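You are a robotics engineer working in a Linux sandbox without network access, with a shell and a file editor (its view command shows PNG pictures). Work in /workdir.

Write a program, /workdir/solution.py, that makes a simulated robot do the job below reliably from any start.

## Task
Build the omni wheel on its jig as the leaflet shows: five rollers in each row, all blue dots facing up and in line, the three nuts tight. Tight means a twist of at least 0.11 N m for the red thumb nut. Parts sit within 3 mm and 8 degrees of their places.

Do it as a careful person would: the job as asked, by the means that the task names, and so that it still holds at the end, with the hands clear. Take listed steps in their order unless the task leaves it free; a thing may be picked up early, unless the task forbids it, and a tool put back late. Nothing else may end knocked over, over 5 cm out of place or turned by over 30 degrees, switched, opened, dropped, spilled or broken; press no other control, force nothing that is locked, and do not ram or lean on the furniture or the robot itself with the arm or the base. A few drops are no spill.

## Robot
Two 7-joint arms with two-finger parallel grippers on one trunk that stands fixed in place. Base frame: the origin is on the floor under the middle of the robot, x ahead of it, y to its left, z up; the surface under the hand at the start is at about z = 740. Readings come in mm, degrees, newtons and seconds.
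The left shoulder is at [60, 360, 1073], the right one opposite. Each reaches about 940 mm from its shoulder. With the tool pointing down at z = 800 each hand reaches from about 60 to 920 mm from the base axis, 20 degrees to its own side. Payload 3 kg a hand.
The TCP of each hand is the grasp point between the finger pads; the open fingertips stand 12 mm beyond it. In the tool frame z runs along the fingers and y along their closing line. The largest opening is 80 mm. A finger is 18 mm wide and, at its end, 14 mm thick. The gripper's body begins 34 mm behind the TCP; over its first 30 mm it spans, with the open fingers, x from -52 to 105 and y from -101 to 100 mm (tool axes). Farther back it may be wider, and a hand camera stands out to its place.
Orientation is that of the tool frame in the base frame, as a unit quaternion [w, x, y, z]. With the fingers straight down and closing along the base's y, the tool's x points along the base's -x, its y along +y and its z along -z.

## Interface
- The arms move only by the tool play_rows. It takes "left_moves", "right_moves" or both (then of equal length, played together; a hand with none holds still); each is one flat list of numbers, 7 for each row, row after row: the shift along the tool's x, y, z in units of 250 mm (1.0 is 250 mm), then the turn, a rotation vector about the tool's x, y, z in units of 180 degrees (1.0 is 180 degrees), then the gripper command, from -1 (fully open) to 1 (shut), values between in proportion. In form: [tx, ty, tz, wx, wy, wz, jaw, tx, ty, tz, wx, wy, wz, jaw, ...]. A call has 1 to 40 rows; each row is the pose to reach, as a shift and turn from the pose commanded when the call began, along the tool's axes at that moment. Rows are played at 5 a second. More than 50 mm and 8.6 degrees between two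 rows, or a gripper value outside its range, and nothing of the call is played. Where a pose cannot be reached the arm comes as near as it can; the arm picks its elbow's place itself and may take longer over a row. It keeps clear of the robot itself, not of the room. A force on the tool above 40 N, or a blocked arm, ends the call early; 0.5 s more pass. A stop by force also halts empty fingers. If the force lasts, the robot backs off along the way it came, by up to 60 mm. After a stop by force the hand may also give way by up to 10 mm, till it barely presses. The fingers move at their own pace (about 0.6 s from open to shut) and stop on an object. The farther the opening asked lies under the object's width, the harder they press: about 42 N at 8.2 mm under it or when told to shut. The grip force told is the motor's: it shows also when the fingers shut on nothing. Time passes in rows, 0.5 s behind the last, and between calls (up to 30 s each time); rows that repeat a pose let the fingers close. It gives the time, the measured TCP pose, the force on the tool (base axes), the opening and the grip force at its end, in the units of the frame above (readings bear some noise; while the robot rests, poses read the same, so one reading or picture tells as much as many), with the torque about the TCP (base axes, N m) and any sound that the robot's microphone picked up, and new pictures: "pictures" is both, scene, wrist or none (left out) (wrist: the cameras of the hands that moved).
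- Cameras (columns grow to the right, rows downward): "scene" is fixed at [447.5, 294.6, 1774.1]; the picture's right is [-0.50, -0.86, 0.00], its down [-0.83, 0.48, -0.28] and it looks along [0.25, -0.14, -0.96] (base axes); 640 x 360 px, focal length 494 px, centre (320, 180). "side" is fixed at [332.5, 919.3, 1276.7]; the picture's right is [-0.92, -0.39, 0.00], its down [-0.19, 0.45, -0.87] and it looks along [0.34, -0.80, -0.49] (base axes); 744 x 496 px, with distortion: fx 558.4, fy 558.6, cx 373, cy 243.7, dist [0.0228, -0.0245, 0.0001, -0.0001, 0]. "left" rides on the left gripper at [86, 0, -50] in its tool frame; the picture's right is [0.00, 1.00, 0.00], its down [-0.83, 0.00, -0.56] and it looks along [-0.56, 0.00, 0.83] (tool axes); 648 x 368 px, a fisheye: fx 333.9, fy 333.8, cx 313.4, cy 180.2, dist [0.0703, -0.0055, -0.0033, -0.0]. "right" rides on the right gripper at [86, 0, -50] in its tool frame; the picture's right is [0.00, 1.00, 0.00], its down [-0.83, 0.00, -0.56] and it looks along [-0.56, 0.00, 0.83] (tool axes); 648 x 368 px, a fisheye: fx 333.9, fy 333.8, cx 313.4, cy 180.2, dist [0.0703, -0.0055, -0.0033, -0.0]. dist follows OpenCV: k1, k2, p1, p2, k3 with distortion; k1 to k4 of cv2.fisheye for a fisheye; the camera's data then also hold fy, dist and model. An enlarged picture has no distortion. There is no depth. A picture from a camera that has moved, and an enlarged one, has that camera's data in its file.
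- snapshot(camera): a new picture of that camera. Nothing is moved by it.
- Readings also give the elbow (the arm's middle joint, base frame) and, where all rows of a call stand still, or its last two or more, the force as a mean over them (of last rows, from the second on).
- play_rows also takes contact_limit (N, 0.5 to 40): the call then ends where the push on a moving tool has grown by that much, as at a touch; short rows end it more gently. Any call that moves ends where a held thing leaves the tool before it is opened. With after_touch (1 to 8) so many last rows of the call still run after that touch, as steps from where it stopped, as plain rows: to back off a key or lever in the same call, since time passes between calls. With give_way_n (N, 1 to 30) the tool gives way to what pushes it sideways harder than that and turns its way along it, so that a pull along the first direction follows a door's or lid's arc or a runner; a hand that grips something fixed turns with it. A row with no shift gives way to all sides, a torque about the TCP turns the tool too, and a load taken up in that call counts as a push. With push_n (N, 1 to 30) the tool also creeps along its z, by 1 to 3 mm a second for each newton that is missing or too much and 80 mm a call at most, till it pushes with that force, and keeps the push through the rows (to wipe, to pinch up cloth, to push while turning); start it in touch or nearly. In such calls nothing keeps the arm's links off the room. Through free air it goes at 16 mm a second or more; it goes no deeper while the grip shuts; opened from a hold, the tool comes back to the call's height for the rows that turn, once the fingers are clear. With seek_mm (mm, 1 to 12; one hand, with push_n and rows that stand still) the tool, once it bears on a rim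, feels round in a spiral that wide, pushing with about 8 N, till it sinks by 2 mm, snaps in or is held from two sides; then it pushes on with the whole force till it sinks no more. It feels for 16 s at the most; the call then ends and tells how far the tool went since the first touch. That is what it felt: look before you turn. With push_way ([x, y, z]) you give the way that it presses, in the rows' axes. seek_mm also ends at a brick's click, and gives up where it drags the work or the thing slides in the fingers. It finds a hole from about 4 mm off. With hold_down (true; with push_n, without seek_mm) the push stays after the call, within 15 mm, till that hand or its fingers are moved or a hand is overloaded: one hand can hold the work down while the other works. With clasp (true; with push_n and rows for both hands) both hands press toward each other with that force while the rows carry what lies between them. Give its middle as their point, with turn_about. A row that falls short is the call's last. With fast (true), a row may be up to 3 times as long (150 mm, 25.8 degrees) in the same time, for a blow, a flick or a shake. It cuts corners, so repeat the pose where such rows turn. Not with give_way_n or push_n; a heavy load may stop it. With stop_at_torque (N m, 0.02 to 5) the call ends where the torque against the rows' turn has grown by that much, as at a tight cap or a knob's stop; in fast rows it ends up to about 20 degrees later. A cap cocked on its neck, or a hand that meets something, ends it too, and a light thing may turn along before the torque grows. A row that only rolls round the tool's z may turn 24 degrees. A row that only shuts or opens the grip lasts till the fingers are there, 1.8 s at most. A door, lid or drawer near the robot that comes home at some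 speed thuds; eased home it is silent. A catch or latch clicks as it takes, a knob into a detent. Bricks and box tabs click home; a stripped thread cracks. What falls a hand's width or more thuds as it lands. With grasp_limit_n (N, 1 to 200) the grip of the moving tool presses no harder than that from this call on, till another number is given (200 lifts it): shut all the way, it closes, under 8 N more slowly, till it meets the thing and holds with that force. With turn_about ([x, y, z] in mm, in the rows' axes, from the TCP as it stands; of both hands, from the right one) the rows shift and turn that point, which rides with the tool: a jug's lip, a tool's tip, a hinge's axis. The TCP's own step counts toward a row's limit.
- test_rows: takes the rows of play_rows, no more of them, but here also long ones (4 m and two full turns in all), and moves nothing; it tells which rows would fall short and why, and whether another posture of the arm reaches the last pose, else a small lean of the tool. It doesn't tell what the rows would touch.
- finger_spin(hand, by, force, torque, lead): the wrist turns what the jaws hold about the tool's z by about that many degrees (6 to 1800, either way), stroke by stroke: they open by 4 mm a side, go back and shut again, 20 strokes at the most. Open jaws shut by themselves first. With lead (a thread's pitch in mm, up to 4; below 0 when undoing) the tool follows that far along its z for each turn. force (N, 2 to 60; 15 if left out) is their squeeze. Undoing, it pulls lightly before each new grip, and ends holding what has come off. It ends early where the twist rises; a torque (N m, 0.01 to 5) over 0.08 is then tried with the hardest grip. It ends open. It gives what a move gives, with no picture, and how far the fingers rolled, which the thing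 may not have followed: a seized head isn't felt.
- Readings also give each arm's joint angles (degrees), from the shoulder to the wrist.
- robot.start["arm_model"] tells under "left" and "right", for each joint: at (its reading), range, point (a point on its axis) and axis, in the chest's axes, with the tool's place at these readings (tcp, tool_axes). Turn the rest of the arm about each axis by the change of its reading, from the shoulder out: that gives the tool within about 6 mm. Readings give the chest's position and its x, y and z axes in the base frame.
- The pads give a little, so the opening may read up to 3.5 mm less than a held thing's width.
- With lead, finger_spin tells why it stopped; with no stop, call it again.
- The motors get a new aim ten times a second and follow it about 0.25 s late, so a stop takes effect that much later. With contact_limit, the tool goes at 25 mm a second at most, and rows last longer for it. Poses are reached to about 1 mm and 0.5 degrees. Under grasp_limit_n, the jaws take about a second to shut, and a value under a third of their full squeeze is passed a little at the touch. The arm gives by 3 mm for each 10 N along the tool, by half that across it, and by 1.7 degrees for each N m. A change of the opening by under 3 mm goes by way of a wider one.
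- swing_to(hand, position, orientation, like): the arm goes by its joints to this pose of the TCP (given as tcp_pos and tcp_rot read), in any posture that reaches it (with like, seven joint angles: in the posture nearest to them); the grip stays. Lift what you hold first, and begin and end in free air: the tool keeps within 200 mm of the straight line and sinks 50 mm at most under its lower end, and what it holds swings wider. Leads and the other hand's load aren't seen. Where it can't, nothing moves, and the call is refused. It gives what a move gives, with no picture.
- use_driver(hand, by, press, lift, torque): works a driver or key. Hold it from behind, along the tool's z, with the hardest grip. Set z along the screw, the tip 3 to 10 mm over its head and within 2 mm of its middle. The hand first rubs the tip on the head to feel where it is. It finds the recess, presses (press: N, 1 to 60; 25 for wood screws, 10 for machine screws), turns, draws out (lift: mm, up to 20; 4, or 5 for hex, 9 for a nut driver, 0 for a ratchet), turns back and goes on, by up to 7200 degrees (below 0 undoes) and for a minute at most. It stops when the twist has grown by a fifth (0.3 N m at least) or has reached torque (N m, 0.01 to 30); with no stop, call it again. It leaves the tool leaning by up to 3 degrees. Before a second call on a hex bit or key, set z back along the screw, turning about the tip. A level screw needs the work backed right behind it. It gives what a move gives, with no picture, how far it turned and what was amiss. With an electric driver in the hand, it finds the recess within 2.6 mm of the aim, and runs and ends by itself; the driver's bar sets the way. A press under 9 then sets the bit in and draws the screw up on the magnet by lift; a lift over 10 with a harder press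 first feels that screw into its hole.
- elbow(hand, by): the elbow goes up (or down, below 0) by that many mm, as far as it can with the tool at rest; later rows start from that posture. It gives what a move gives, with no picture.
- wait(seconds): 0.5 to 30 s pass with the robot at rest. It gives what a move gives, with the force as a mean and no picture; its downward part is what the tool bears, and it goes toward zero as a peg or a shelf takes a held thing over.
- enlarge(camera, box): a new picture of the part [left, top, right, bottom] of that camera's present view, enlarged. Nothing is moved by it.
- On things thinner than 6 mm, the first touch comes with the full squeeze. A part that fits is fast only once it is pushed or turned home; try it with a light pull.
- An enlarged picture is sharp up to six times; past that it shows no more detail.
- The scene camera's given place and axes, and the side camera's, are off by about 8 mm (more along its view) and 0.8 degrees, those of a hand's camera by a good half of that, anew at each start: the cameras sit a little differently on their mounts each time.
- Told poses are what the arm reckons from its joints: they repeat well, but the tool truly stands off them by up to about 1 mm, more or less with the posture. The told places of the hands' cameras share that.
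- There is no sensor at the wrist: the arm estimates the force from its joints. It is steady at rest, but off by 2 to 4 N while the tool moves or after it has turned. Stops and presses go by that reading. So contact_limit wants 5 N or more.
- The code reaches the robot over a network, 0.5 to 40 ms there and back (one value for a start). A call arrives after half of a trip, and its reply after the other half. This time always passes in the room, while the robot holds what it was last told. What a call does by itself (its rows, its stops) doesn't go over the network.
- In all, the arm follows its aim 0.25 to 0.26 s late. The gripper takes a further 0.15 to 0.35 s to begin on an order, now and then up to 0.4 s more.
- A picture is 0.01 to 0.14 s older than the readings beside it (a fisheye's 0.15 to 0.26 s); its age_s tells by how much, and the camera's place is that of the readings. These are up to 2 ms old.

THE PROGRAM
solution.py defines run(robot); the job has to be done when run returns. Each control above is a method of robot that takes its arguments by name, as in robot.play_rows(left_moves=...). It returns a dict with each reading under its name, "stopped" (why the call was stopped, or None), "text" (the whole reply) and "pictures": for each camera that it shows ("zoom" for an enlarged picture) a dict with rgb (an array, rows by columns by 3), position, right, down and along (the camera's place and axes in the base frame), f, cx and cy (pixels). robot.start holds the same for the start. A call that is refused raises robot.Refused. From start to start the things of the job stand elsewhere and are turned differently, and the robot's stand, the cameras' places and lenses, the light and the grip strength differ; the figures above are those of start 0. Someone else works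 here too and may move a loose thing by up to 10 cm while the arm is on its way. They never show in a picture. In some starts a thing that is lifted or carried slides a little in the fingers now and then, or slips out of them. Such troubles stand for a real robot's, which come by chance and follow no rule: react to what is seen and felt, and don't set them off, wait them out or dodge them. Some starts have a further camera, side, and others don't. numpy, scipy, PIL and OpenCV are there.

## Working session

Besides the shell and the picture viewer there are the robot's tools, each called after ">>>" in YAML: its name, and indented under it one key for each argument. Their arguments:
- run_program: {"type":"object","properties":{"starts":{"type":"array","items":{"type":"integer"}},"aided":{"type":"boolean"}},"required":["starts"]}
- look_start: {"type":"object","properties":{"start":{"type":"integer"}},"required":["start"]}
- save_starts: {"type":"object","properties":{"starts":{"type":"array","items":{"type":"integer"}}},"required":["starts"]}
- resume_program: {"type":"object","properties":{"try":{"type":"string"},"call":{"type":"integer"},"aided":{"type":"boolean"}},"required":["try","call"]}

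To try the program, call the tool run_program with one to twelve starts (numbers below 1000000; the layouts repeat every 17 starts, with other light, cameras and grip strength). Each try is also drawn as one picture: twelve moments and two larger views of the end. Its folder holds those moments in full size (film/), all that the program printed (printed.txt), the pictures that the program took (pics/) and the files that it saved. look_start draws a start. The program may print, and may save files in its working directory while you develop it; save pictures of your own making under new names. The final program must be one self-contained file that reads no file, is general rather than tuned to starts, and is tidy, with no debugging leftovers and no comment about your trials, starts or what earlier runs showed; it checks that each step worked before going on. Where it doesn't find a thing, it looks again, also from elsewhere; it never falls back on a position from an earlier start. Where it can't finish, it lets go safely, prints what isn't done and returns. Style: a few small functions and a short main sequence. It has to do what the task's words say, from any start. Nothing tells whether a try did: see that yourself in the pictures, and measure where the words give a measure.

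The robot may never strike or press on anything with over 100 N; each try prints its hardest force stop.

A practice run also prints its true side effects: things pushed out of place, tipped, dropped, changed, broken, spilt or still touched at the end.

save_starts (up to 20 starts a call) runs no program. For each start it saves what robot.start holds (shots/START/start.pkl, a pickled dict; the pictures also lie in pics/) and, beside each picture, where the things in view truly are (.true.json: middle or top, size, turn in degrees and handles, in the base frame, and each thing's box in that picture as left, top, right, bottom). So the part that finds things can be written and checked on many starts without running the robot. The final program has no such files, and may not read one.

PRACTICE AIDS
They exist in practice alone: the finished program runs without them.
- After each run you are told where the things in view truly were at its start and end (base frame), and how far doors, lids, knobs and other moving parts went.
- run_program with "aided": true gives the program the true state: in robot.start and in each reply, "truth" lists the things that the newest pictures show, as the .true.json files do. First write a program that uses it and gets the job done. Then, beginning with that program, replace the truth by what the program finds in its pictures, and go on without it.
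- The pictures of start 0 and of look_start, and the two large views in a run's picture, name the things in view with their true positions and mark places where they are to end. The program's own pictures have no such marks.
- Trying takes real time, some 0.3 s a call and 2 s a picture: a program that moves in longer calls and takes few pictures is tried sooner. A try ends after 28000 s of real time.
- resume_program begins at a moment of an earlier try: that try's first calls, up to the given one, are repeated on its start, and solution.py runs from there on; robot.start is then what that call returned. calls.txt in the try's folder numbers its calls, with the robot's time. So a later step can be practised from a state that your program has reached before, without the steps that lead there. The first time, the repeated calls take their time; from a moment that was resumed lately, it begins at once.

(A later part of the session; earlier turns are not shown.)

```bash
cd /workdir/dev; cat p2_hand.py p3_plan.py
```

```text
# ---------------------------------------------------------------- the hands

REACH = 715                 # from the shoulder to the wrist


class Setback(Exception):
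    """A step that didn't work."""


def finger_hulls(opening):
    """Corners of both pads and both shanks, in the tool's frame."""
    pad = np.array(list(product((-9.5, 9.5), (-0.5, 15), (-5.6, 11.8))))
    shank = np.array([(x, y, z) for x in (-10.5, 10.5) for y, z in ((8, -5), (17, -5), (16, -24), (27, -24))])
    return [(piece + [0, opening / 2, 0]) * [1, side, 1] for piece in (pad, shank) for side in (-1, 1)]


FINGER = np.array([(x, y, z) for z, thickness in ((12, 14), (8, 15), (3, 16), (-4, 17), (-14, 22), (-24, 27))
                   for x, y in product(np.linspace(-9.5, 9.5, 5), np.linspace(0, thickness, 4))])
BODY = np.array([*product(range(-22, 23, 11), range(-104, 105, 8), [-33]),
                 *product((-30, 30), (-104, 104), [-105]),
                 *((x, y, z) for y in (-18, -6, 6, 18) for x, z in (
                     (-55, -85), (-55, -43), (-44, -43), (-33, -43), (50, -72), (65, -58), (86, -45), (108, -66)))])


def gripper_points(opening):
    """Points all over the fingers and the underside of the gripper and its camera, in the tool's frame."""
    finger = FINGER + [0, opening / 2, 0]
    return np.vstack([finger, finger * [1, -1, 1], BODY])


class Hand:
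    """One arm with its gripper and its camera."""

    def __init__(self, robot, name):
        self.robot, self.name, self.reading = robot, name, robot.start
        self.side = 1 if name == "left" else -1
        self.shoulder = np.add(robot.start["chest position"], robot.start["arm_model"][name]["point"][0])
        self.home = moved_to(down(), self.shoulder + [290, 60 * self.side, -60])
        self.offset = np.eye(4)     # from the arm's own reckoning to the frame that both arms share
        self.mount = np.eye(4)      # how the camera sits off its told pose
        self.lens = robot.start["pictures"][name]
        self.eye = inv(self.pose()) @ camera_pose(self.lens)
        self.aim, self.opening = self.pose(), self.width()
        self.grip = None
        self.load = None            # the held thing, with its pose in the tool's frame

    def pose(self):
        pose = shift(*self.reading[f"{self.name}_tcp_pos"])
        pose[:3, :3] = Rotation.from_quat(np.roll(self.reading[f"{self.name}_tcp_rot"], -1)).as_matrix()
        return self.offset @ pose

    def width(self):
        return float(np.clip(self.reading[f"{self.name}_gripper_width"], 0, 80))

    def holds(self):
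        return self.load is not None and abs(self.width() - self.grip.width) < 3

    def bearing(self, point):
        return heading(point - self.shoulder)

    def twist(self, pose):
        """How far the wrist is rolled from where the camera faces away from the shoulder."""
        lowest = -45 * self.side - 180
        return (heading(pose[:3, 1]) - 90 - self.bearing(place(pose)) - lowest) % 360 + lowest

    def posture(self, pose):
        """Distance from the shoulder to the wrist, and the angle between the forearm and the tool."""
        x, y, z = (self.shoulder - place(pose)) @ pose[:3, :3]
        across, along = np.hypot(x, y) - 88, -z - 207
        stretch = np.hypot(across, along)
        forearm = np.arccos(min(1, (stretch ** 2 + 393 ** 2 - 327 ** 2) / (2 * 393 * stretch)))
        return stretch, np.degrees(np.arctan2(across, along) - forearm) - 12

    def effort(self, pose):
        """How awkward a pose is for this arm; infinite where it can't take it."""
        lean, twist = angle_between(pose[:3, 2], [0, 0, -1]), self.side * self.twist(pose)
        stretch, bend = self.posture(pose)
        across = -self.side * pose[1, 3]
        if lean > 42 or stretch > REACH or bend < -18 or across > 230 or not -190 < twist < 100:
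            return np.inf
        return lean / 8 + abs(twist) / 100 + stretch / 200 + max(0, stretch - 690, 10 - bend, (across - 120) / 3) / 10

    def within_reach(self, pose, limit=700):
        """The pose, drawn toward the shoulder as far as it needs to be."""
        excess = max(0, self.posture(pose)[0] - limit)
        return shift(*polar(-excess, self.bearing(place(pose)))) @ pose

    def viewpoint(self, point, distance, twist=0, pitch=15):
        """A pose from which the camera looks at the point."""
        attitude = down(self.bearing(point) + twist, pitch)
        return self.within_reach(shift(*point) @ attitude @ shift(*-apply(self.eye, [0, 0, distance])))

    def call(self, control, **arguments):
        try:
            return getattr(self.robot, control)(**arguments)
        except self.robot.Refused as refusal:
            raise Setback(f"{control} was refused: {refusal}") from refusal

    def play(self, poses, **options):
        """Moves through the poses, and tells whether the hand got to the last."""
        for first in range(0, len(poses), 40):
            batch = poses[first:first + 40]
            rows = [[*to_numbers(inv(self.aim) @ pose) / np.repeat([250, 180], 3), 1 - self.opening / 40]
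                    for pose in batch]
            self.reading = self.call("play_rows", **{f"{self.name}_moves": np.ravel(rows).tolist()}, **options)
            self.aim = batch[-1]
            if self.reading["stopped"] or "out of reach" in self.reading["text"]:
                reached = moved_to(self.aim, place(self.pose()))
                self.aim = reached if close(reached, self.pose(), 1, 1) else self.pose()
                return False
        return True

    def swing(self, pose):
        """Rises, and goes to a high pose by the joints, which also brings the arm back into its usual posture."""
        if self.aim[2, 3] < TABLE_Z + 180:
            self.move(self.within_reach(shift(z=TABLE_Z + 185 - self.aim[2, 3]) @ self.aim, REACH), 45)
        own = inv(self.offset) @ pose
        usual = [-self.side * self.bearing(place(pose)), 20, 0, 110, 0, 50, self.side * self.twist(pose)]
        self.reading = self.call("swing_to", hand=self.name, position=place(own).tolist(), like=np.array(usual).tolist(),
                                 orientation=np.roll(Rotation.from_matrix(own[:3, :3]).as_quat(), 1).tolist())
        self.aim = pose

    def move(self, pose, step=30.0, **options):
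        return self.play(between(self.aim, pose, step) + [pose], **options)

    def set_fingers(self, opening, **options):
        self.opening = opening
        self.play([self.aim] * 3, **options)

    def settle(self, pose, tolerance):
        """Brings the measured pose, and not just the commanded one, to that pose."""
        for _ in range(5):
            if close(self.pose(), pose, tolerance, 2 * tolerance):
                break
            self.move(self.aim @ from_numbers(0.7 * to_numbers(inv(self.pose()) @ pose)))

    def roll(self, opening, advance, angle, step, **options):
        """Sets the fingers, advances a little and rolls the wrist."""
        self.opening = opening
        turns = [turn(z=part) for part in np.linspace(0, angle, int(abs(angle) / step) + 2)]
        self.play([self.aim] + [self.aim @ shift(z=advance) @ turned for turned in turns], **options)

    def view(self, picture):
        view = View(picture, self.offset @ camera_pose(picture) @ self.mount)
        return view.behind(apply(self.pose(), hull) for hull in finger_hulls(self.width()))

    def look_round(self):
        return self.view(self.call("snapshot", camera=self.name)["pictures"][self.name])

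    def look_at(self, point, radius):
        """An enlarged picture of what lies within radius of a point."""
        camera = self.pose() @ self.eye @ self.mount
        pixels = project(self.lens, camera, apply(moved_to(camera, point), ring(ORIGIN, radius, 12)))
        limit = np.array(self.lens["rgb"].shape[1::-1])
        low = np.clip(pixels.min(0), 0, limit - 60)
        box = np.r_[low, np.clip(pixels.max(0), low + 60, limit)].astype(int).tolist()
        return self.view(self.call("enlarge", camera=self.name, box=box)["pictures"]["zoom"])


def find_hub(hands):
    """The hub's rough pose, and the hand that now stands over it."""
    for (x, y), hand in product(((690, 20), (690, 280), (500, 100), (500, 350)), hands):
        point = np.array([x, y * hand.side, TABLE_Z])
        hand.swing(hand.viewpoint(point, 340, -hand.bearing(point)))
        for near in candidates(hand.look_round(), SIDE, TABLE_Z):
            thing = recognise(hand.look_at(near, 85), SIDE, near, 12)
            if thing and thing.part is HUB:
                return hand, thing.pose
        hand.swing(hand.home)
    raise Setback("the hub isn't to be seen")


def calibrate(hand, hub):
    """Learns from the hub, seen from many sides, how the camera sits; gives the hub's pose as this arm has it."""
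    hub = shift(*hub[:2, 3], TABLE_Z + BOARD[2] + JIG) @ turn(z=heading(hub[:3, 0]))
    sights = []
    for twist, pitch, aside in ((-95, 25, 0), (-70, -10, -70), (0, 0, -80), (0, 0, 80), (70, -10, 70), (95, 25, 0)):
        pose = hand.viewpoint(place(hub), 220, -hand.side * twist, pitch) @ shift(y=-hand.side * aside)
        hand.play(between(hand.aim, pose, 45) + [pose] * 4)
        view = hand.look_at(place(hub), 90)
        thing = recognise(view, HUB, place(hub), 25)
        if thing and close(thing.pose, hub, 30, 10):
            sights.append((view, view.camera, find_edges(view, apply(thing.pose, HUB.edges), 3)))
    if len(sights) < 4:
        raise Setback("the hub isn't seen well enough")

    def residuals(numbers):
        errors = [30 * numbers[9:11]]
        for view, told, found in sights:
            view.camera = told @ from_numbers(numbers[:6])
            errors.append(misfit(view, apply(hub @ from_numbers(numbers[6:]), HUB.edges), found))
        return np.concatenate(errors)

    numbers = least_squares(residuals, np.zeros(12), loss="soft_l1").x
    hand.mount = from_numbers(numbers[:6])
    return hub @ shift(*numbers[6:9]) @ turn(z=numbers[11])


# ---------------------------------------------------------------- planning

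@dataclass(eq=False)
class Seat:
    part: Part
    pose: np.ndarray            # in the hub's frame
    entry: float                # the part is lined up this far over its seat
    release: float              # and lowered to this height
    slack: bool = False         # of a nut that is still to be tightened
    filled: bool = False
    height: float = 0.0         # of the part over its seat, when last seen


def wheel_steps():
    """The leaflet's steps, each with the seats that it fills."""
    def row(z, first):
        return [Seat(ROLLER, turn(z=first + 72 * i) @ shift(AXLE, 0, z - AXLE_DEPTH), 15, 0) for i in range(5)]

    top = MIDDLE.thickness + SIDE.thickness
    return {"lower rollers": row(0, HUB.first_pocket),
            "middle plate": [Seat(MIDDLE, shift(z=MIDDLE.thickness), STUD_HEIGHT + 3, 0.3)],
            "upper rollers": row(MIDDLE.thickness, MIDDLE.first_pocket),
            "side plate": [Seat(SIDE, shift(z=top), STUD_HEIGHT - MIDDLE.thickness + 3, 6.8)],
            "nuts": [Seat(NUT, shift(*stud[:2], top + 5.6) @ turn(z=heading(stud)), 10, 3.5, True) for stud in STUDS]}


def cylinder(points, radius, bottom, top):
    """Distance of the points from an upright cylinder; below 0 inside it."""
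    return np.max([norm(points[:, :2], axis=1) - radius, bottom - points[:, 2], points[:, 2] - top], 0)


def distance(thing, points):
    part, local = thing.part, apply(inv(thing.pose), points)
    if part is ROLLER:
        return np.minimum(cylinder(local[:, [0, 2, 1]], 11.2, -17, 17), cylinder(local[:, [0, 2, 1]], 2, -24, 24))
    if part is NUT:
        return cylinder(local, 7.4, -5.6, 5.6)
    radius, angle = norm(local[:, :2], axis=1), np.radians((heading(local.T) - part.first_pocket + 36) % 72 - 36)
    depth = part.thickness / 2 if part is MIDDLE else np.inf
    in_pocket = np.min([radius * np.cos(angle) - CORE, POCKET - radius * np.abs(np.sin(angle)), local[:, 2] + depth], 0)
    return np.maximum(cylinder(local, RIM, -part.thickness, 0), in_pocket)


class Bench:
    """The hands, and what is known of the things on the table."""

    def __init__(self, hands, hub, seats):
        self.hands, self.seats = hands, seats
        self.hub = hub
        self.board = shift(*hub[:2, 3], TABLE_Z) @ turn(z=(heading(hub[:3, 0]) + 90) % 180 - 90)
        self.posts = [(place(hub), 41, -HUB.thickness)] + [(apply(hub, stud), 7, STUD_HEIGHT) for stud in STUDS]
        self.loose = []
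        self.failed = []            # tool poses at which something was in the way

    def wheel(self):
        return [Thing(HUB, self.hub)] + [Thing(seat.part, self.hub @ seat.pose) for seat in self.seats if seat.filled]

    def missing(self, part):
        """How many such parts are still needed and not found."""
        needed = sum(seat.part is part and not seat.filled for seat in self.seats)
        return max(0, needed - sum(thing.part is part for thing in self.loose))

    def over_floor(self, points, margin=0):
        """Least distance of the points from the table and the board, with a margin round its edge."""
        x, y, z = apply(inv(self.board), points).T
        outside = np.maximum(abs(x) - BOARD[0], abs(y) - BOARD[1]) - margin
        return np.minimum(z, np.maximum(outside, z - BOARD[2])).min()

    def room(self, points, but=None):
        """Least distance of the points from the things, the posts and the leaflet that leans behind the board."""
        x, y, z = apply(inv(self.board), points).T
        gaps = [np.maximum(0.84 * (BOARD[0] + 10 - x) + 0.54 * z, abs(y) - 260)]
        gaps += [cylinder(points - point, radius, -np.inf, top) for point, radius, top in self.posts]
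        low, high = points.min(0), points.max(0)
        gaps += [distance(thing, points) for thing in self.loose + self.wheel() if thing is not but
                 and norm(place(thing.pose) - np.clip(place(thing.pose), low, high)) < size(thing.part) + 60]
        return np.min(gaps)

    def risk(self, tool, opening, thing=None):
        """A cost for coming close to other things on the last stretch to that pose."""
        points = np.vstack([apply(tool @ shift(z=-back), gripper_points(opening)) for back in (0, 3, 6, 12, 25)])
        gap = self.room(points, thing)
        if gap < 0.5 or self.over_floor(points, 3) < 0.2:
            return np.inf
        return max(0, 24 / gap - 3) + 12 * sum(close(tool, pose, 10, 20) for pose in self.failed)

    def hidden(self, thing, camera):
        return self.room(np.linspace(place(thing.pose), place(camera), 40), thing) < 4


def cheapest(options, surcharge):
    """The (cost, ...) option that costs least with its surcharge, which is worked out only where it matters."""
    least, best = np.inf, None
    for cost, *option in sorted(options, key=lambda option: option[0]):
        if cost >= least:
            break
        cost += surcharge(*option)
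        if cost < least:
            least, best = cost, option
    return best


def turning(hand, pose):
    return abs(hand.twist(pose) - hand.twist(hand.aim)) / 100


def is_at(hand, pose):
    return apart(hand.aim, pose) < 12 and close(hand.aim, pose, 12, 16)


def ways_to_fit(bench, hand, grip, seats):
    """(cost, seat, twin) for each way in which this hand can fit a part from that grip, fingers straight down."""
    ways = []
    for seat in [] if grip.drawback else seats:
        tools = [(twin, bench.hub @ seat.pose @ twin @ grip.pose) for twin in seat.part.twins if twin[2, 2] > 0.999]
        shared = all(other.posture(tools[0][1])[0] < 700 for other in bench.hands)
        ways += [(hand.effort(tool) + 4 * shared, seat, twin) for twin, tool in tools]
    return [way for way in ways if way[0] < np.inf]


def way_to_pick(bench, thing, seats):
    """The best hand, grip and tool pose for a thing; best of all is one that leads straight to a seat."""
    options = []
    for hand, grip in product(bench.hands, thing.part.grips):
        onward = min([way[0] for way in ways_to_fit(bench, hand, grip, seats)], default=30 + grip.drawback)
        for twin in thing.part.twins:
            tool = thing.pose @ twin @ grip.pose
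            if tool[2, 2] < -0.7:
                over = tool @ shift(z=-55)
                cost = max(hand.effort(tool), hand.effort(over)) + turning(hand, tool) - 3 * is_at(hand, over)
                options.append((onward + cost, hand, grip, tool))
    return cheapest(options, lambda hand, grip, tool: bench.risk(tool, grip.width + 11, thing)
                    + 15 * bench.hidden(thing, tool @ shift(z=-55) @ hand.eye))


def way_to_put_down(bench, hand):
    """A tool pose that lays the held thing on the bare table before the board, with room round it for both hands."""
    part, grip = hand.load.part, hand.grip.pose
    pitch = np.degrees(np.arcsin(grip[2, 0]))
    points = np.vstack([apply(inv(grip), part.hull), gripper_points(hand.grip.width)])
    options = []
    for x, y, twist in product((40, 70, 100, 130), range(-175, 176, 25), range(-90, 91, 45)):
        spot = np.array([bench.board[0, 3] - BOARD[0] - size(part) - x, y, TABLE_Z])
        tool = moved_to(down(hand.bearing(spot) + twist, np.clip(pitch, -30, 40)) @ inv(grip), spot) @ grip
        tool = shift(z=TABLE_Z + 0.6 - apply(tool, points)[:, 2].min()) @ tool
        later = max(other.effort(shift(*spot) @ down(other.bearing(spot))) for other in bench.hands)
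        options.append((hand.effort(tool) + turning(hand, tool) + later + x / 50, tool))

    def crowding(tool):
        gap = bench.room(apply(tool @ inv(grip), part.hull))
        return bench.risk(tool, hand.grip.width + 11) + (max(0, 50 - gap) / 3 if gap > 8 else np.inf)

    return cheapest(options, crowding)


def route(bench, hand, goal, step):
    """Poses from the hand to the goal: low, clear of everything, and with a small load round the wheel."""
    start, load = hand.aim, hand.load
    track = np.linspace(place(start), place(goal), 400) - place(bench.hub)
    if load and load.part not in PLATES and apart(start, goal) > 25:
        track[1:-1, :2] *= np.maximum(1, 85 / norm(track[1:-1, :2], axis=1, keepdims=True))
    way = np.r_[0, np.cumsum(norm(np.diff(track, axis=0), axis=1))]
    twists = [hand.twist(pose) for pose in (start, goal)]
    leans = [to_numbers(inv(down(heading(pose[:3, 1]) - 90)) @ pose)[3:] for pose in (start, goal)]
    swing = twists[1] - twists[0] + hand.bearing(place(goal)) - hand.bearing(place(start))
    count = 2 + int(max(1.1 * way[-1] / step, np.hypot(swing, norm(leans[1] - leans[0])) / 7.5))
    points = np.vstack([gripper_points(max(hand.opening, hand.width()))] + ([corners(load)[::3]] if load else []))
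    poses, heights = [], []
    for share in np.linspace(0, 1, count):
        point = place(bench.hub) + [np.interp(share * way[-1], way, column) for column in track.T]
        lean = leans[0] + share * (leans[1] - leans[0])
        pose = hand.within_reach(shift(*point) @ down(heading(start[:3, 1]) - 90 + share * swing) @ turn(*lean), REACH)
        poses.append(pose)
        while bench.room(apply(pose, points)) < 11 or bench.over_floor(apply(pose, points)) < 32:
            pose = shift(z=4) @ pose
        heights.append(pose[2, 3])
    heights = ndimage.maximum_filter1d(heights, 3)
    stops = [start] + [shift(z=z - pose[2, 3]) @ pose for pose, z in zip(poses, heights)] + [goal]
    return [pose for a, b in zip(stops, stops[1:]) for pose in between(a, b, step)] + [goal] * 2


def travel(bench, hand, goal):
    """Takes a hand to the goal, with the other one out of its way."""
    for other in bench.hands:
        if other is not hand and not close(other.aim, other.home, 20, 10):
            other.swing(other.home)
    step = 28 if hand.load else 48
    if hand.play(route(bench, hand, goal, step)):
        return
    if not hand.reading["stopped"]:
        hand.swing(hand.home)
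        if hand.play(route(bench, hand, goal, step)):
            return
    bench.failed.append(goal @ shift(z=55))
    raise Setback(f"the {hand.name} hand didn't arrive: {hand.reading['stopped'] or 'out of reach'}")
```

```bash
cd /workdir/dev; cat p4_task.py; cat dbg.py torque_test.py mk.sh
```

```text
# ---------------------------------------------------------------- finding the things

def grounded(bench, view, thing):
    """The thing, slid along the line of sight onto the floor unless it clearly lies higher."""
    gap = bench.over_floor(corners(thing))
    if gap > 0.2 * norm(place(thing.pose) - place(view.camera)) / size(thing.part):
        return thing
    return Thing(thing.part, moved_to(thing.pose, view.at_height(place(thing.pose), thing.pose[2, 3] - gap)))


def scan(bench, hand, floor=TABLE_Z + BOARD[2]):
    """Adds what the hand's camera shows from where it is to the loose things."""
    wide = hand.look_round()
    for shape, parts in ((SIDE, (MIDDLE, SIDE)), (ROLLER, (ROLLER,)), (NUT, (NUT,))):
        for near in candidates(wide, shape, floor) if any(map(bench.missing, parts)) else []:
            sight = np.linspace(near, wide.at_height(near, near[2] + 30), 7)
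            if bench.room(sight) < (2 if shape is NUT else 7):
                continue
            view = hand.look_at(near, size(shape) + 20)
            thing = recognise(view, shape, near, 12)
            if thing and thing.part in parts and bench.room(place(thing.pose)[None]) > 3:
                bench.loose.append(grounded(bench, view, thing))
                if shape is SIDE and apart(thing.pose, bench.hub) > 2 * RIM and bench.over_floor(corners(thing)) > 7:
                    bench.posts.append((place(thing.pose), 31, -thing.part.thickness))


def lookouts(bench):
    """(point, distance, twist) for views that cover the table: its middle first, then hidden and outer places."""
    middle = [(-170, 330), (90, 330), (90, 100), (-170, 100), (-170, -100), (90, -100), (90, -330), (-170, -330)]
    outer = [(-170, -520), (90, -520), (210, -330), (-330, -330), (-330, 0), (-330, 330), (210, 330), (90, 520),
             (-170, 520)]
    views = [(x, y, 340, 0) for x, y in middle]
    views += [(60, y, 280, twist) for y, twist in product((-190, 0, 190), (-95, 95))]
    views += [(x, y, 340, 0) for x, y in outer] + [(x, y, 260, 40) for x, y in middle]
    return [(apply(bench.board, [x, y, 0]), distance, twist) for x, y, distance, twist in views]


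def survey(bench, parts, first=()):
    """Looks over the table, from one place after another, till none of these parts is missing."""
    for point, distance, twist in [(point, 300, 0) for point in first] + lookouts(bench):
        if not any(map(bench.missing, parts)):
            break
        hand = min(bench.hands, key=lambda hand: norm(point - hand.shoulder) + 0.2 * norm(point - place(hand.aim)))
        hand.opening = 80
        travel(bench, hand, hand.viewpoint(point, distance, twist or -hand.bearing(point), 20))
        scan(bench, hand)


def measure_wheel(bench, view, hidden=()):
    """Corrects the hub's pose by the top plate's outline, if that shows well."""
    wheel = bench.wheel()
    level = max(i for i, thing in enumerate(wheel) if thing.part in PLATES)
    part, on_hub = wheel[level].part, inv(bench.hub) @ wheel[level].pose
    view = view.behind(apply(thing.pose, 1.08 * thing.part.hull) for thing in wheel[level + 1:] + list(hidden))
    pose = fit(view, part, wheel[level].pose, [2, 2, 1, 0.01, 0.01, 2])
    if likeness(view, part, pose) > 0.45:
        bench.hub = pose @ inv(on_hub)


def check_seat(bench, hand, seat):
    """Looks whether a seat is filled, and how far its part stands over it."""
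    part, goal = seat.part, bench.hub @ seat.pose
    view = hand.look_at(place(goal), size(part) + 14)
    poses = [fit(view, part, goal @ shift(z=z), [1, 1, 1, 0.5, 0.5, 1], (2, 1.2, 0.7, 0.5)) for z in (0, 3, 6)]
    pose = max(poses, key=lambda pose: likeness(view, part, pose))
    seat.height = pose[2, 3] - goal[2, 3]
    in_place = apart(pose, goal) < 2.2 and seat.height < (2 if part is ROLLER else 9)
    seat.filled = in_place and likeness(view, part, pose) > 0.5


def inspect(bench, hand, seats):
    """Looks at the wheel from above and notes which of these seats are filled."""
    middle = place(bench.hub @ shift(z=seats[0].pose[2, 3]))
    hand.opening = 80
    travel(bench, hand, hand.viewpoint(middle, 190, pitch=8))
    for seat in seats:
        check_seat(bench, hand, seat)


# ---------------------------------------------------------------- handling

def pick(bench, thing, seats):
    """Picks a loose thing up, after a fresh look from just over it; gives the hand."""
    seen_from = None
    for _ in range(4):
        way = way_to_pick(bench, thing, seats)
        if way is None:
            raise Setback(f"there is no room to grip the {thing.part.name}")
        hand, grip, tool = way
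        if seen_from is hand and is_at(hand, tool @ shift(z=-55)):
            break
        hand.opening = grip.width + 11
        travel(bench, hand, tool @ shift(z=-55))
        view = hand.look_at(place(thing.pose), size(thing.part) + 25)
        found = recognise(view, thing.part, place(thing.pose), 22)
        if found is None or found.part is not thing.part:
            bench.loose.remove(thing)
            bench.failed.append(tool)
            raise Setback(f"the {thing.part.name} is no longer there")
        thing.pose, seen_from = grounded(bench, view, found).pose, hand
    else:
        raise Setback(f"the {thing.part.name} doesn't lie still")
    hand.opening = grip.width + 11
    over = tool @ shift(z=-32)
    hand.move(over)
    if hand.move(tool, 5, contact_limit=9):
        hand.settle(tool, 0.7)
    elif not close(hand.pose(), tool, 3.5, 3):
        bench.failed.append(tool)
        raise Setback(f"something is in the way at the {thing.part.name}")
    hand.set_fingers(0, grasp_limit_n=200 if thing.part in PLATES else 25)
    bench.loose.remove(thing)
    hand.grip, hand.load = grip, Thing(thing.part, inv(grip.pose))
    if not hand.holds():
        bench.failed.append(tool)
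        raise Setback(f"the fingers missed the {thing.part.name}")
    if not hand.move(over, 12) or not hand.holds():
        raise Setback(f"the {thing.part.name} didn't come up")
    return hand


def let_go(hand):
    hand.set_fingers(min(hand.grip.width + 9, 80))
    hand.load = None
    hand.move(hand.aim @ shift(z=-55), 14)


def put_down(bench, hand):
    """Lays the held thing where either hand can take it afresh."""
    way = way_to_put_down(bench, hand)
    if way is None:
        raise Setback(f"there is no room for the {hand.load.part.name}")
    tool, = way
    travel(bench, hand, shift(z=20) @ tool)
    hand.move(tool, 4, contact_limit=6)
    thing = Thing(hand.load.part, tool @ hand.load.pose)
    let_go(hand)
    view = hand.look_at(place(thing.pose), size(thing.part) + 25)
    found = recognise(view, thing.part, place(thing.pose), 22)
    if found:
        bench.loose.append(grounded(bench, view, found))


def measure_load(hand):
    """Sees how the held thing sits between the fingers."""
    part, tool = hand.load.part, hand.pose()
    view = hand.look_at(apply(tool, [20, 0, 5]), 65) if part in PLATES else hand.look_at(
        place(tool @ hand.load.pose), size(part) + 12)
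    slack = {ROLLER: [3, 3, 3, 0.5, 0.01, 0.5], NUT: [3, 3, 3, 0.05, 1, 0.01]}.get(part, part.slack)
    best, best_pose = 0.0, None
    for tilt, z, x in product((0, -8, 8), (0, 3, -3, 6), (0, -3, 3)):
        pose = fit(view, part, tool @ shift(x, 0, z) @ turn(y=tilt) @ hand.load.pose, slack)
        merit = likeness(view, part, pose)
        if merit > best + 0.02:
            best, best_pose = merit, pose
        if best > 0.87:
            break
    if best < 0.6:
        raise Setback(f"the {part.name} doesn't sit in the fingers as it should")
    hand.load.pose = inv(tool) @ best_pose


def line_up(bench, hand, seat, twin):
    """Brings the held part exactly over its seat; gives the tool pose that seats it."""
    measure_load(hand)
    held = hand.load.pose
    if seat.part is NUT and not close(held, inv(hand.grip.pose), 4, 7):
        raise Setback("the nut has slid in the fingers")
    if seat.part not in PLATES:
        view = hand.look_at(place(bench.hub @ shift(z=seat.pose[2, 3])), 72)
        measure_wheel(bench, view, [Thing(seat.part, hand.pose() @ held)])
        held = moved_to(inv(hand.grip.pose), place(held))
    goal = bench.hub @ seat.pose @ twin @ inv(held)
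    if not hand.move(hand.aim @ inv(hand.pose()) @ shift(z=seat.entry) @ goal, 5, contact_limit=10):
        raise Setback(f"something is in the way of the {seat.part.name}")
    hand.settle(shift(z=seat.entry) @ goal, 0.35)
    return goal


def fit_part(bench, hand, seat, twin):
    """Carries the held part to its seat and lowers it in."""
    over = shift(z=47) @ bench.hub @ seat.pose @ twin @ hand.grip.pose
    travel(bench, hand, over)
    for _ in range(3):
        goal = line_up(bench, hand, seat, twin)
        hand.move(shift(z=goal[2, 3] + seat.release - hand.pose()[2, 3]) @ hand.aim,
                  1.2 if seat.part is NUT else 2.5, contact_limit=9 if seat.part in PLATES else 7)
        if not hand.holds():
            raise Setback(f"the {seat.part.name} slipped out of the fingers")
        if hand.pose()[2, 3] - goal[2, 3] < (10 if seat.part in PLATES else seat.release + 3):
            return goal
        hand.move(over, 8)
    raise Setback(f"the {seat.part.name} doesn't go in")


def rock(bench, seat):
    """Rocks a plate that hangs on a roller's end between loose fingers, so that it sinks onto its seat."""
    goal = bench.hub @ seat.pose
    hand, grip = cheapest([(hand.effort(goal @ grip.pose) + apart(hand.aim, goal) / 50, hand, grip)
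                           for hand, grip in product(bench.hands, seat.part.grips)],
                          lambda hand, grip: turning(hand, goal @ grip.pose))
    hand.grip, hand.opening = grip, grip.width + 9
    travel(bench, hand, goal @ shift(z=45) @ grip.pose)
    hand.move(goal @ shift(z=7) @ grip.pose, 5, contact_limit=9)
    hand.set_fingers(grip.width + 1.5)
    for angle in (4, -4, 5.5, -5.5, 0):
        hand.move(goal @ turn(z=angle) @ shift(z=7) @ grip.pose, 1)
    let_go(hand)
    check_seat(bench, hand, seat)


def wound_back(bench, hand, seat):
    """The turn round a nut's seat at which strokes begin: the wrist far back, the fingers clear of the other nuts."""
    pose = bench.hub @ seat.pose
    wanted = hand.bearing(place(pose)) - 45 * hand.side + STROKE / 2 - heading(pose[:3, 0])
    clear = 180 * round(wanted / 180)
    return turn(z=clear + np.clip(wanted - clear, -30, 30))


def start_thread(hand):
    """Gives the held nut, which stands on the tip of its stud, a first turn round its own axis."""
    axis = shift(*place(hand.load.pose))
    hand.play([hand.aim @ axis @ shift(z=PITCH * angle / 360) @ turn(z=angle) @ inv(axis)
               for angle in range(0, STROKE, 8)])


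def stroke(hand, step, **options):
    """Grips a nut and turns it, lets go and turns back; tells whether the twist stopped it."""
    start = hand.aim
    hand.roll(0, 0.6, STROKE, step, **options)
    stopped = "torque" in (hand.reading["stopped"] or "")
    hand.roll(NUT.grips[0].width + 8, -0.6, -to_numbers(inv(start) @ hand.aim)[5], 23.9)
    if not close(hand.aim, start, 0.01, 0.01):
        hand.move(start)
    return stopped


def screw_down(bench, seat):
    """Runs a started nut down its stud with a light grip, then tightens it with a firm one."""
    grip, top = NUT.grips[0], place(bench.hub @ shift(z=seat.pose[2, 3]))
    hand = min(bench.hands, key=lambda hand: hand.effort(bench.hub @ seat.pose @ wound_back(bench, hand, seat)
                                                         @ grip.pose @ turn(z=90)) + apart(hand.aim, bench.hub) / 100)
    on_hub = seat.pose @ wound_back(bench, hand, seat) @ shift(z=0.8) @ grip.pose
    hand.opening, tight = grip.width + 8, False
    for _ in range(4):
        travel(bench, hand, shift(z=40) @ bench.hub @ on_hub)
        measure_wheel(bench, hand.look_at(top, 72))
        check_seat(bench, hand, seat)
        if not seat.filled:
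            raise Setback("the nut has come off its stud")
        if tight and seat.height < 1:
            seat.slack = False
            return
        hand.move(bench.hub @ on_hub, 5, contact_limit=9)
        hand.settle(bench.hub @ on_hub, 0.35)
        for _ in range(round(seat.height / PITCH * 360 / STROKE + 0.5)):
            stroke(hand, 23.9, grasp_limit_n=18)
        tight = any(stroke(hand, 6, grasp_limit_n=200, stop_at_torque=TIGHT) for _ in range(3))
        hand.move(shift(z=40) @ hand.aim, 14)
    raise Setback("the nut doesn't get tight")


def fill_a_seat(bench, seats):
    """Fetches the nearest part for these seats and fits it, or else lays it where it can be taken better."""
    part = seats[0].part
    behind = bench.board @ shift(60)
    things = sorted((thing for thing in bench.loose if thing.part is part), key=lambda t: apart(t.pose, behind))
    thing = next((thing for thing in things if way_to_pick(bench, thing, seats)), None)
    if thing is None:
        bench.loose = [thing for thing in bench.loose if thing not in things]
        raise Setback(f"no {part.name} is within reach")
    hand = pick(bench, thing, seats)
    way = cheapest(ways_to_fit(bench, hand, hand.grip, seats),
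                   lambda seat, twin: turning(hand, bench.hub @ seat.pose @ twin @ hand.grip.pose))
    if way is None:
        put_down(bench, hand)
        return
    seat, twin = way
    fit_part(bench, hand, seat, wound_back(bench, hand, seat) if part is NUT else twin)
    if part is NUT:
        start_thread(hand)
    let_go(hand)
    check_seat(bench, hand, seat)
    if not seat.filled:
        raise Setback(f"the {part.name} doesn't sit right")


def active(bench):
    return max(bench.hands, key=lambda hand: apart(hand.aim, hand.home))


def recover(bench, seats):
    """After a setback: frees the hand, then sees what is on the wheel and where the rest lies."""
    hand = active(bench)
    here = np.r_[hand.aim[:2, 3], TABLE_Z]
    if hand.holds():
        put_down(bench, hand)
    elif hand.load:
        let_go(hand)
    if norm(here[:2] - bench.hub[:2, 3]) < 130:
        inspect(bench, hand, seats)
        scan(bench, hand, bench.hub[2, 3] + seats[0].pose[2, 3])
    survey(bench, [seats[0].part], [here])


def advance(bench, seats):
    """Does the next thing that a step needs; tells whether the step is done."""
    if active(bench).load:
        raise Setback("the hand isn't free")
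    crowding = [thing for thing in bench.loose if thing.part is NUT and apart(thing.pose, bench.hub) < 122
                and len(bench.wheel()) == 1 and way_to_pick(bench, thing, [])]
    slack = [seat for seat in seats if seat.filled and (seat.slack or seat.height > 2)]
    empty = [seat for seat in seats if not seat.filled]
    if crowding:
        put_down(bench, pick(bench, crowding[0], []))
    elif slack:
        (screw_down if slack[0].part is NUT else rock)(bench, slack[0])
    elif empty:
        fill_a_seat(bench, empty)
    else:
        inspect(bench, active(bench), seats)
        if not all(seat.filled and seat.height <= 2 for seat in seats):
            raise Setback(f"a {seats[0].part.name} has left its seat")
        return True
    return False


def do_step(bench, seats):
    """Fills the seats of one step and checks them all, with new tries after setbacks."""
    tries = 30 + 3 * len(seats)
    while tries > 0:
        try:
            if advance(bench, seats):
                return
            tries -= 1
        except Setback as setback:
            print(f"Trying again: {setback}.")
            tries -= 3
            with suppress(Setback):
                recover(bench, seats)
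    raise Setback("too many tries have failed")


def get_ready(hands, seats):
    """Finds the hub, and makes both arms and their cameras agree on where it is."""
    for hand in hands:
        hand.swing(hand.home)
    first, rough = find_hub(hands)
    second, = (hand for hand in hands if hand is not first)
    sightings = {first: calibrate(first, rough)}
    first.swing(first.home)
    second.swing(second.viewpoint(place(rough), 300))
    sightings[second] = calibrate(second, sightings[first])
    hub = moved_to(sightings[first], np.r_[sightings[first][:2, 3], TABLE_Z + BOARD[2] + JIG])
    for hand, sighting in sightings.items():
        hand.offset = shift(*place(hub) - place(sighting))
        hand.aim = hand.offset @ hand.aim
    return Bench(hands, hub, seats)


def withdraw(hand):
    """Sets down whatever the hand still holds, and takes it clear of the table."""
    with suppress(Setback):
        if hand.holds():
            hand.move(shift(z=TABLE_Z - hand.aim[2, 3]) @ hand.aim, 4, contact_limit=6)
        if hand.load:
            let_go(hand)
        hand.swing(hand.home)


def run(robot):
    hands, steps = [Hand(robot, "right"), Hand(robot, "left")], wheel_steps()
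    try:
        bench = get_ready(hands, sum(steps.values(), []))
        survey(bench, (ROLLER, MIDDLE, SIDE, NUT))
        for name in list(steps):
            do_step(bench, steps[name])
            del steps[name]
        print("The wheel is built.")
    except Setback as setback:
        print(f"Stopped: {setback}. Not done: {', '.join(steps)}.")
    for hand in hands:
        withdraw(hand)


# ================= development hooks
import pickle as _pk, time as _tm, functools as _ft
np.set_printoptions(suppress=True,linewidth=200,precision=2)
_S=dict(t=0,n=0,r0=_tm.time())
_print=print
def _log(*a):
    with open('log.txt','a') as f: _print(f"[{_S['t']:.0f}|{_tm.time()-_S['r0']:.0f}]",*a,file=f)
class _Abort(Exception): pass
def print(*a):
    _print(f"[{_S['t']:.0f}]",*a,flush=True); _log(*a); _S['bad']=_S.get('bad',0)+1
    if _S['bad']>8: raise _Abort()
_run=run
def run(robot):
    try: _run(robot)
    except _Abort: _print('aborted')
def _extra(r): return [l for l in r['text'].split('\n') if l.strip() and not l.startswith(('left_','right_','chest','t:','left joints','right joints','stops so far','truth'))]
def _wrap(name,after=None,before=None,owner=None):
    f=getattr(owner,name) if owner else globals()[name]
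    @_ft.wraps(f)
    def g(*a,**k):
        if before: before(*a,**k)
        r=f(*a,**k)
        if after: after(r,*a,**k)
        return r
    if owner: setattr(owner,name,g)
    else: globals()[name]=g
def _P(p): return np.r_[place(p),heading(p[:3,1])-90,angle_between(p[:3,2],[0,0,1])].round(1)
def _aplay(r,h,poses,**k):
    _S['t']=h.reading['t']; e=_extra(h.reading)
    if _S['t']>2200: raise _Abort()
    if not r or e: _log('  play',h.name,r,'miss',to_numbers(inv(poses[-1])@h.pose()),'F',h.reading[h.name+'_force'],'w',h.width(),[x.replace('the force on the tool changed by as much as was asked; the commanded pose now lies on the row','').replace("'s line, as far along as the tool got",'contact')[:160] for x in e])
_wrap('play',_aplay,owner=Hand)
def _aview(v,h,pic):
    _S['n']+=1; pic['id']=_S['n']
    cv2.imwrite(f"v{_S['n']:03d}.png",pic['rgb'][:,:,::-1])
    _pk.dump(dict(pic={k:x for k,x in pic.items() if k!='rgb'},camera=v.camera,tool=h.pose(),w=h.width(),hand=h.name),open(f"v{_S['n']:03d}.pkl",'wb'))
_wrap('view',_aview,owner=Hand)
def _note(view,**k):
    with open('notes.pkl','ab') as f: _pk.dump(dict(id=view.picture['id'],**k),f)
def _arec(r,view,part,near,radius):
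    _note(view,kind='rec',part=part.name,near=near,radius=radius,found=r and (r.part.name,r.pose))
    _log('   rec v%d'%view.picture['id'],part.name,near.round(0),'->',*((r.part.name,_P(r.pose),round(likeness(view,r.part,r.pose),2)) if r else [None]))
_wrap('recognise',_arec)
_wrap('calibrate',lambda r,h,hub:_log('CAL',h.name,to_numbers(h.mount),_P(r)))
def _asurvey(r,b,*a,**k): _log('SURVEY missing',[b.missing(p) for p in (ROLLER,MIDDLE,SIDE,NUT)],'n',len(b.loose))
_wrap('survey',_asurvey)
def _apick(h,b,t,s): _log('PICKED',t.part.name,h.name,'grip',t.part.grips.index(h.grip),'w',h.width(),_P(h.aim),'J',h.reading[h.name+'_joint angles'])
_wrap('pick',_apick,lambda b,t,s:_log('PICK',t.part.name,_P(t.pose)))
_wrap('put_down',lambda r,b,h:_log('PUT',_P(h.aim)))
_wrap('measure_load',lambda r,h:_log('  load',_last(),to_numbers(h.grip.pose@h.load.pose)))
_wrap('measure_wheel',lambda r,b,v,*a:_log('  wheel',_last(),to_numbers(inv(b.board)@b.hub)[[0,1,2,5]]))
_wrap('line_up',lambda g,b,h,s,t:_log('  lined',to_numbers(inv(g)@h.pose())))
_wrap('fit_part',lambda g,b,h,s,t:_log('FITTED',s.part.name,b.seats.index(s),h.name,'twist',round(h.twist(h.aim)),to_numbers(inv(g)@h.pose()),'F',h.reading[h.name+'_force']))
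def _alike(r,v,part,pose): _S['like']=(round(float(r),2),v,part,pose)
_wrap('likeness',_alike)
def _last():
    l,v,part,pose=_S['like']; _note(v,kind='fit',part=part.name,found=(part.name,pose)); return 'v%d %.2f'%(v.picture['id'],l)
_wrap('check_seat',lambda e,b,h,s:_log('  SEAT',b.seats.index(s),s.filled,round(s.height,1),_last(),to_numbers(inv(b.hub@s.pose)@_S['like'][3])))
def _aswing(r,h,p):
    t=_S['t']; _S['t']=h.reading['t']; _log('  swing',h.name,'%.1fs'%(_S['t']-t),to_numbers(inv(p)@h.pose()),h.reading[h.name+'_joint angles'],[x[:100] for x in _extra(h.reading)])
_wrap('swing',_aswing,owner=Hand)
def _aroll(r,h,op,adv,ang,step,**k):
    if not op: _log('   roll',h.name,step,'e',to_numbers(inv(h.aim)@h.pose())[[0,1,2,5]],'w',h.width(),'g',h.reading[h.name+'_gripper_force'],'F',h.reading[h.name+'_force'],'tw %.0f'%h.twist(h.aim),'J7',h.reading[h.name+'_joint angles'][6])
_wrap('roll',_aroll,owner=Hand)
_wrap('rock',None,lambda b,s:_log('ROCK'))
_wrap('screw_down',lambda r,b,s:_log('TIGHT'),lambda b,s:_log('SCREW'))
def _state(b,name):
    _pk.dump(dict(hub=b.hub,board=b.board,posts=b.posts,filled=[s.filled for s in b.seats],loose=[(t.part.name,t.pose) for t in b.loose],t=_S['t'],
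      hands={h.name:dict(offset=h.offset,mount=h.mount,eye=h.eye,aim=h.aim,opening=h.opening,shoulder=h.shoulder,lens={k:(x if k!='rgb' else np.zeros((368,648,0))) for k,x in h.lens.items()},load=h.load and (h.load.part.name,h.load.pose,h.load.part.grips.index(h.grip))) for h in b.hands}),open(name+'.state','wb'))
_wrap('do_step',None,lambda b,s:(_state(b,'step%d'%b.seats.index(s[0])),_log('STEP',s[0].part.name)))
_ds=do_step
def do_step(b,s):
    _ds(b,s)
    if s[0].part is not NUT: return
    h=active(b); grip=NUT.grips[0]
    def yaw(point):
        T=h.robot.snapshot(camera=h.name)['truth']
        return [(t['name'][:10],t['centre'],t.get('yaw'),t['tilt']) for t in T if 'roller' not in t['name'] and 'plate' not in t['name'] and norm(np.array(t['centre'])[:2]-point[:2])<25]
    for seat in s:
        tool=b.hub@seat.pose@wound_back(b,h,seat)@shift(z=.8)@grip.pose; h.opening=21
        travel(b,h,shift(z=40)@tool); _log('YAW',yaw(place(tool)))
        h.move(tool,5,contact_limit=9); h.settle(tool,.35)
        h.roll(0,0,60,8,grasp_limit_n=16); h.roll(21,0,-60,23); _log('YAW 16N',yaw(place(tool)))
        h.roll(0,0,60,8,grasp_limit_n=200); h.roll(21,0,-60,23); _log('YAW full',yaw(place(tool)))
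        h.move(shift(z=40)@h.aim,14)
#!/bin/sh
cd /workdir/dev; cat p1_vision.py p2_hand.py p3_plan.py p4_task.py "$@" > ../solution.py; python3 -m py_compile ../solution.py; wc -l ../solution.py
```

```bash
cd /workdir; sed -n 185,262p runs/018_start0/log.txt | cut -c1-330
```

```text
[464|692]   lined [ -0.14  -0.21 -18.83   0.37  -0.13   0.24]
[466|699] FITTED side plate 11 left twist -53 [ 0.18 -0.05 -6.83 -0.06  0.05 -0.01] F [-0.6, 1.1, -0.3]
[469|708]   SEAT 11 True 0.2 v119 0.90 [-0.18  0.34  0.16  0.19 -0.05  0.7 ]
[472|712]   SEAT 11 True -0.0 v120 0.90 [-0.6   0.51 -0.03  0.13  0.01  0.68]
[472|712] STEP nut
[472|712] PICK nut [493.1 345.4 747.4  -1.   89.4]
[476|718]    rec v121 nut [493. 345. 747.] -> nut [493.7 344.9 746.9  -1.1  87.8] 0.81
[485|726] PICKED nut left grip 5 w 13.0 [510.4 344.6 785.1  -1.1 152.2] J [2.9, 28.1, -0.9, 124.9, 1.0, 54.6, 0.0]
[491|737]   play left False miss [-0.39  0.26 -0.84  0.03 -0.14 -0.15] F [0.9, 0.7, 0.1] w 13.0 ['stopped in row 6 (left hand): contact']
[493|740]    rec v122 nut [457.  25. 749.] -> nut [454.8  20.9 746.    0.    0.6] 1.0
[493|740] PUT [434.6  -1.1 804.3  49.9 150. ]
[493|741] PICK nut [455.3  21.6 745.7   0.    0.6]
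[497|745]    rec v123 nut [455.  22. 746.] -> nut [455.6  21.2 744.8   0.    0.6] 0.98
[503|752] PICKED nut left grip 0 w 13.8 [454.6  21.2 786.2 -15.  179.4] J [50.7, 26.8, -8.7, 131.9, 9.3, 21.3, 19.2]
[507|759]   load v124 0.90 [ 1.19  1.64  0.11  0.   -0.32 -0.  ]
[507|760]   wheel v125 0.87 [-0.08  0.15 38.76  0.32]
[514|771]   lined [  0.12   0.53 -10.01  -0.21   0.06  -0.1 ]
[516|776] FITTED nut 13 left twist -11 [-0.12  0.32 -3.21 -0.21  0.06 -0.1 ] F [0.0, -1.1, -0.7]
[525|810]   SEAT 13 True -0.5 v126 0.91 [ 0.24 -0.21 -0.49 -0.11 -0.51 -0.09]
[525|810] SCREW
[531|816]   wheel v127 0.88 [ 0.13 -0.18 38.93 -0.4 ]
[531|818]   SEAT 13 True -0.2 v128 0.95 [-0.18 -0.29 -0.17 -0.05  0.24 -0.16]
[544|868]    roll left 6 e [-3.25  0.66 -1.33 -0.03] w 12.7 g 42.2 F [-7.5, 0.7, 1.9] tw -176 J7 -161.0
[556|913]    roll left 6 e [-2.49  0.76 -1.24  0.19] w 13.2 g 42.1 F [-5.8, 0.1, 2.5] tw -176 J7 -161.2
[566|958]    roll left 6 e [-0.83  0.41 -1.14  0.19] w 12.7 g 41.8 F [1.2, -0.2, 2.1] tw -176 J7 -160.6
[571|967]   wheel v129 0.87 [ 0.07  0.24 38.76 -1.77]
[571|968]   SEAT 13 True -0.7 v130 0.97 [-0.78 -0.56 -0.72 -0.03  0.17  0.14]
[586|1015]    roll left 6 e [-0.82  0.57 -0.73 -0.23] w 12.7 g 42.1 F [-1.1, -2.4, -0.4] tw -178 J7 -161.9
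[596|1068]    roll left 6 e [-2.13  0.75 -1.62  0.11] w 13.5 g 42.0 F [-5.4, -1.1, 1.7] tw -178 J7 -161.5
[606|1126]    roll left 6 e [-1.46  0.55 -0.93 -0.11] w 12.7 g 42.1 F [-3.6, -2.9, 2.8] tw -178 J7 -161.2
[612|1137]   wheel v131 0.87 [ 0.65  0.2  38.9  -1.88]
[612|1138]   SEAT 13 True -0.4 v132 0.92 [-0.44 -0.46 -0.41 -0.17  0.17  0.1 ]
[626|1199]    roll left 6 e [-2.11  1.05 -0.99  0.04] w 13.5 g 42.1 F [-2.7, -2.3, 0.4] tw -178 J7 -161.7
[637|1250]    roll left 6 e [-2.77  0.94 -1.69 -0.07] w 12.7 g 41.6 F [-6.3, -1.9, 1.9] tw -178 J7 -161.2
[648|1286]    roll left 6 e [-1.97  0.8  -0.69 -0.3 ] w 13.5 g 42.0 F [-2.9, -0.6, 1.9] tw -178 J7 -160.4
[654|1296]   wheel v133 0.89 [ 1.05  0.13 38.79 -1.95]
[654|1297]   SEAT 13 True -1.0 v134 0.96 [-0.66 -0.85 -0.97  0.06  0.21 -0.18]
[665|1344]    roll left 6 e [-3.32  0.72 -0.94 -0.2 ] w 12.7 g 42.1 F [-6.6, 0.8, 1.6] tw -178 J7 -159.8
[675|1408]    roll left 6 e [-0.98  0.53 -1.13  0.14] w 12.7 g 42.0 F [-0.8, -2.1, 0.3] tw -178 J7 -159.4
[683|1456]   play left False miss [ -1.74   0.76  -3.23   0.08   0.57 -72.53] F [3.2, -1.0, 1.5] w 12.7 ['stopped in row 19 (left hand): the force on the tool passed its limit at 40 N (the readings are from after the stop); the commanded pose is now the measured one']
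[683|1456]    roll left 6 e [0. 0. 0. 0.] w 12.7 g 41.8 F [3.2, -1.0, 1.5] tw -105 J7 -93.2
[687|1471] Trying again: the nut doesn't get tight.
[689|1475]   SEAT 12 False 6.2 v135 0.01 [ 0.89  0.09  6.21  0.02 -0.03 -0.  ]
[689|1476]   SEAT 13 True -1.5 v136 0.90 [-0.34 -1.   -1.54 -0.25  0.41 -0.09]
[689|1477]   SEAT 14 False 0.1 v137 0.00 [ 0.28  0.14  0.13  0.01 -0.02 -0.03]
[689|1479] SURVEY missing [0, 0, 0, 0] n 2
[689|1479] SCREW
[692|1483]   wheel v139 0.86 [ 1.15  0.2  38.82 -2.04]
[692|1485]   SEAT 13 True -0.2 v140 0.90 [-0.35 -0.33 -0.19 -0.4   0.    0.22]
[706|1546]    roll left 6 e [-2.28  1.07  1.16 -0.24] w 12.7 g 42.4 F [-3.7, -0.3, 0.3] tw -178 J7 -158.9
[716|1607]    roll left 6 e [-2.18  1.04  1.46 -0.13] w 13.5 g 42.1 F [-3.1, 0.9, 1.2] tw -178 J7 -158.2
[728|1695]    roll left 6 e [-2.71  0.68  1.16 -0.47] w 12.7 g 42.0 F [-5.6, 0.4, 1.9] tw -178 J7 -157.5
[735|1713]   wheel v141 0.89 [ 1.37  0.29 38.82 -2.06]
[735|1715]   SEAT 13 True -0.1 v142 0.94 [-0.34 -0.42 -0.12 -0.06  0.2   0.06]
[749|1770]    roll left 6 e [-3.5   1.34  0.66 -0.23] w 13.5 g 41.7 F [-8.5, 1.8, 2.0] tw -178 J7 -157.3
[759|1822]    roll left 6 e [-3.38  1.4   0.56 -0.46] w 12.7 g 42.3 F [-9.2, -0.5, 2.2] tw -178 J7 -156.8
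[770|1869]    roll left 6 e [-2.99  0.97  1.07 -0.35] w 13.5 g 41.5 F [-6.2, 0.9, 2.0] tw -178 J7 -156.7
[776|1878]   wheel v143 0.87 [ 1.71  0.38 38.77 -1.98]
[776|1879]   SEAT 13 True -0.2 v144 0.93 [-0.43 -0.36 -0.25  0.02  0.25  0.15]
[790|1926]    roll left 6 e [-2.94  1.07  1.03 -0.23] w 12.7 g 41.6 F [-7.0, 1.5, 2.8] tw -178 J7 -156.3
[801|1983]    roll left 6 e [-2.8   0.82  0.84 -0.23] w 13.5 g 42.3 F [-4.7, 1.0, 3.7] tw -178 J7 -156.2
[811|2036]    roll left 6 e [-2.52  0.73  1.44 -0.11] w 12.7 g 41.6 F [-3.7, -1.0, 0.3] tw -178 J7 -156.2
[817|2045]   wheel v145 0.87 [ 1.85  0.61 38.78 -2.01]
[817|2046]   SEAT 13 True -0.3 v146 0.93 [-0.44 -0.39 -0.28 -0.21  0.12  0.21]
[831|2085]    roll left 6 e [-2.18  0.81  1.49 -0.02] w 13.2 g 42.4 F [-3.0, -1.9, 1.0] tw -179 J7 -156.7
[841|2134]    roll left 6 e [-0.76  0.68  1.2  -0.37] w 12.7 g 42.0 F [1.0, -2.2, 1.9] tw -179 J7 -156.1
[851|2185]    roll left 6 e [-1.86  0.5   1.39 -0.37] w 12.7 g 41.4 F [-1.0, 0.2, -0.8] tw -179 J7 -156.1
[856|2196] Trying again: the nut doesn't get tight.
[857|2199]   SEAT 12 False 3.7 v147 0.01 [ 1.72 -0.63  3.66 -0.02 -0.02 -0.06]
[857|2202]   SEAT 13 True -0.3 v148 0.90 [ 0.08 -0.81 -0.27 -0.34  0.69 -0.04]
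[857|2204]   SEAT 14 False 0.1 v149 0.00 [ 0.    0.07  0.07  0.01 -0.03 -0.03]
[857|2205] SURVEY missing [0, 0, 0, 0] n 2
[857|2205] SCREW
[860|2208]   wheel v151 0.87 [ 2.21  0.7  39.02 -2.04]
[860|2210]   SEAT 13 True -0.3 v152 0.95 [-0.63 -0.6  -0.33 -0.2   0.07  0.08]
[874|2269]    roll left 6 e [-2.61  0.92  0.97 -0.42] w 13.2 g 41.6 F [-6.6, -1.1, 4.1] tw -179 J7 -156.3
[886|2347]    roll left 6 e [-2.64  1.14  0.77 -0.42] w 12.7 g 42.2 F [-5.1, 0.5, 0.8] tw -179 J7 -156.3
[897|2390]    roll left 6 e [-1.88  0.9   1.48 -0.31] w 13.5 g 42.0 F [-1.7, -0.7, -0.3] tw -179 J7 -156.1
```

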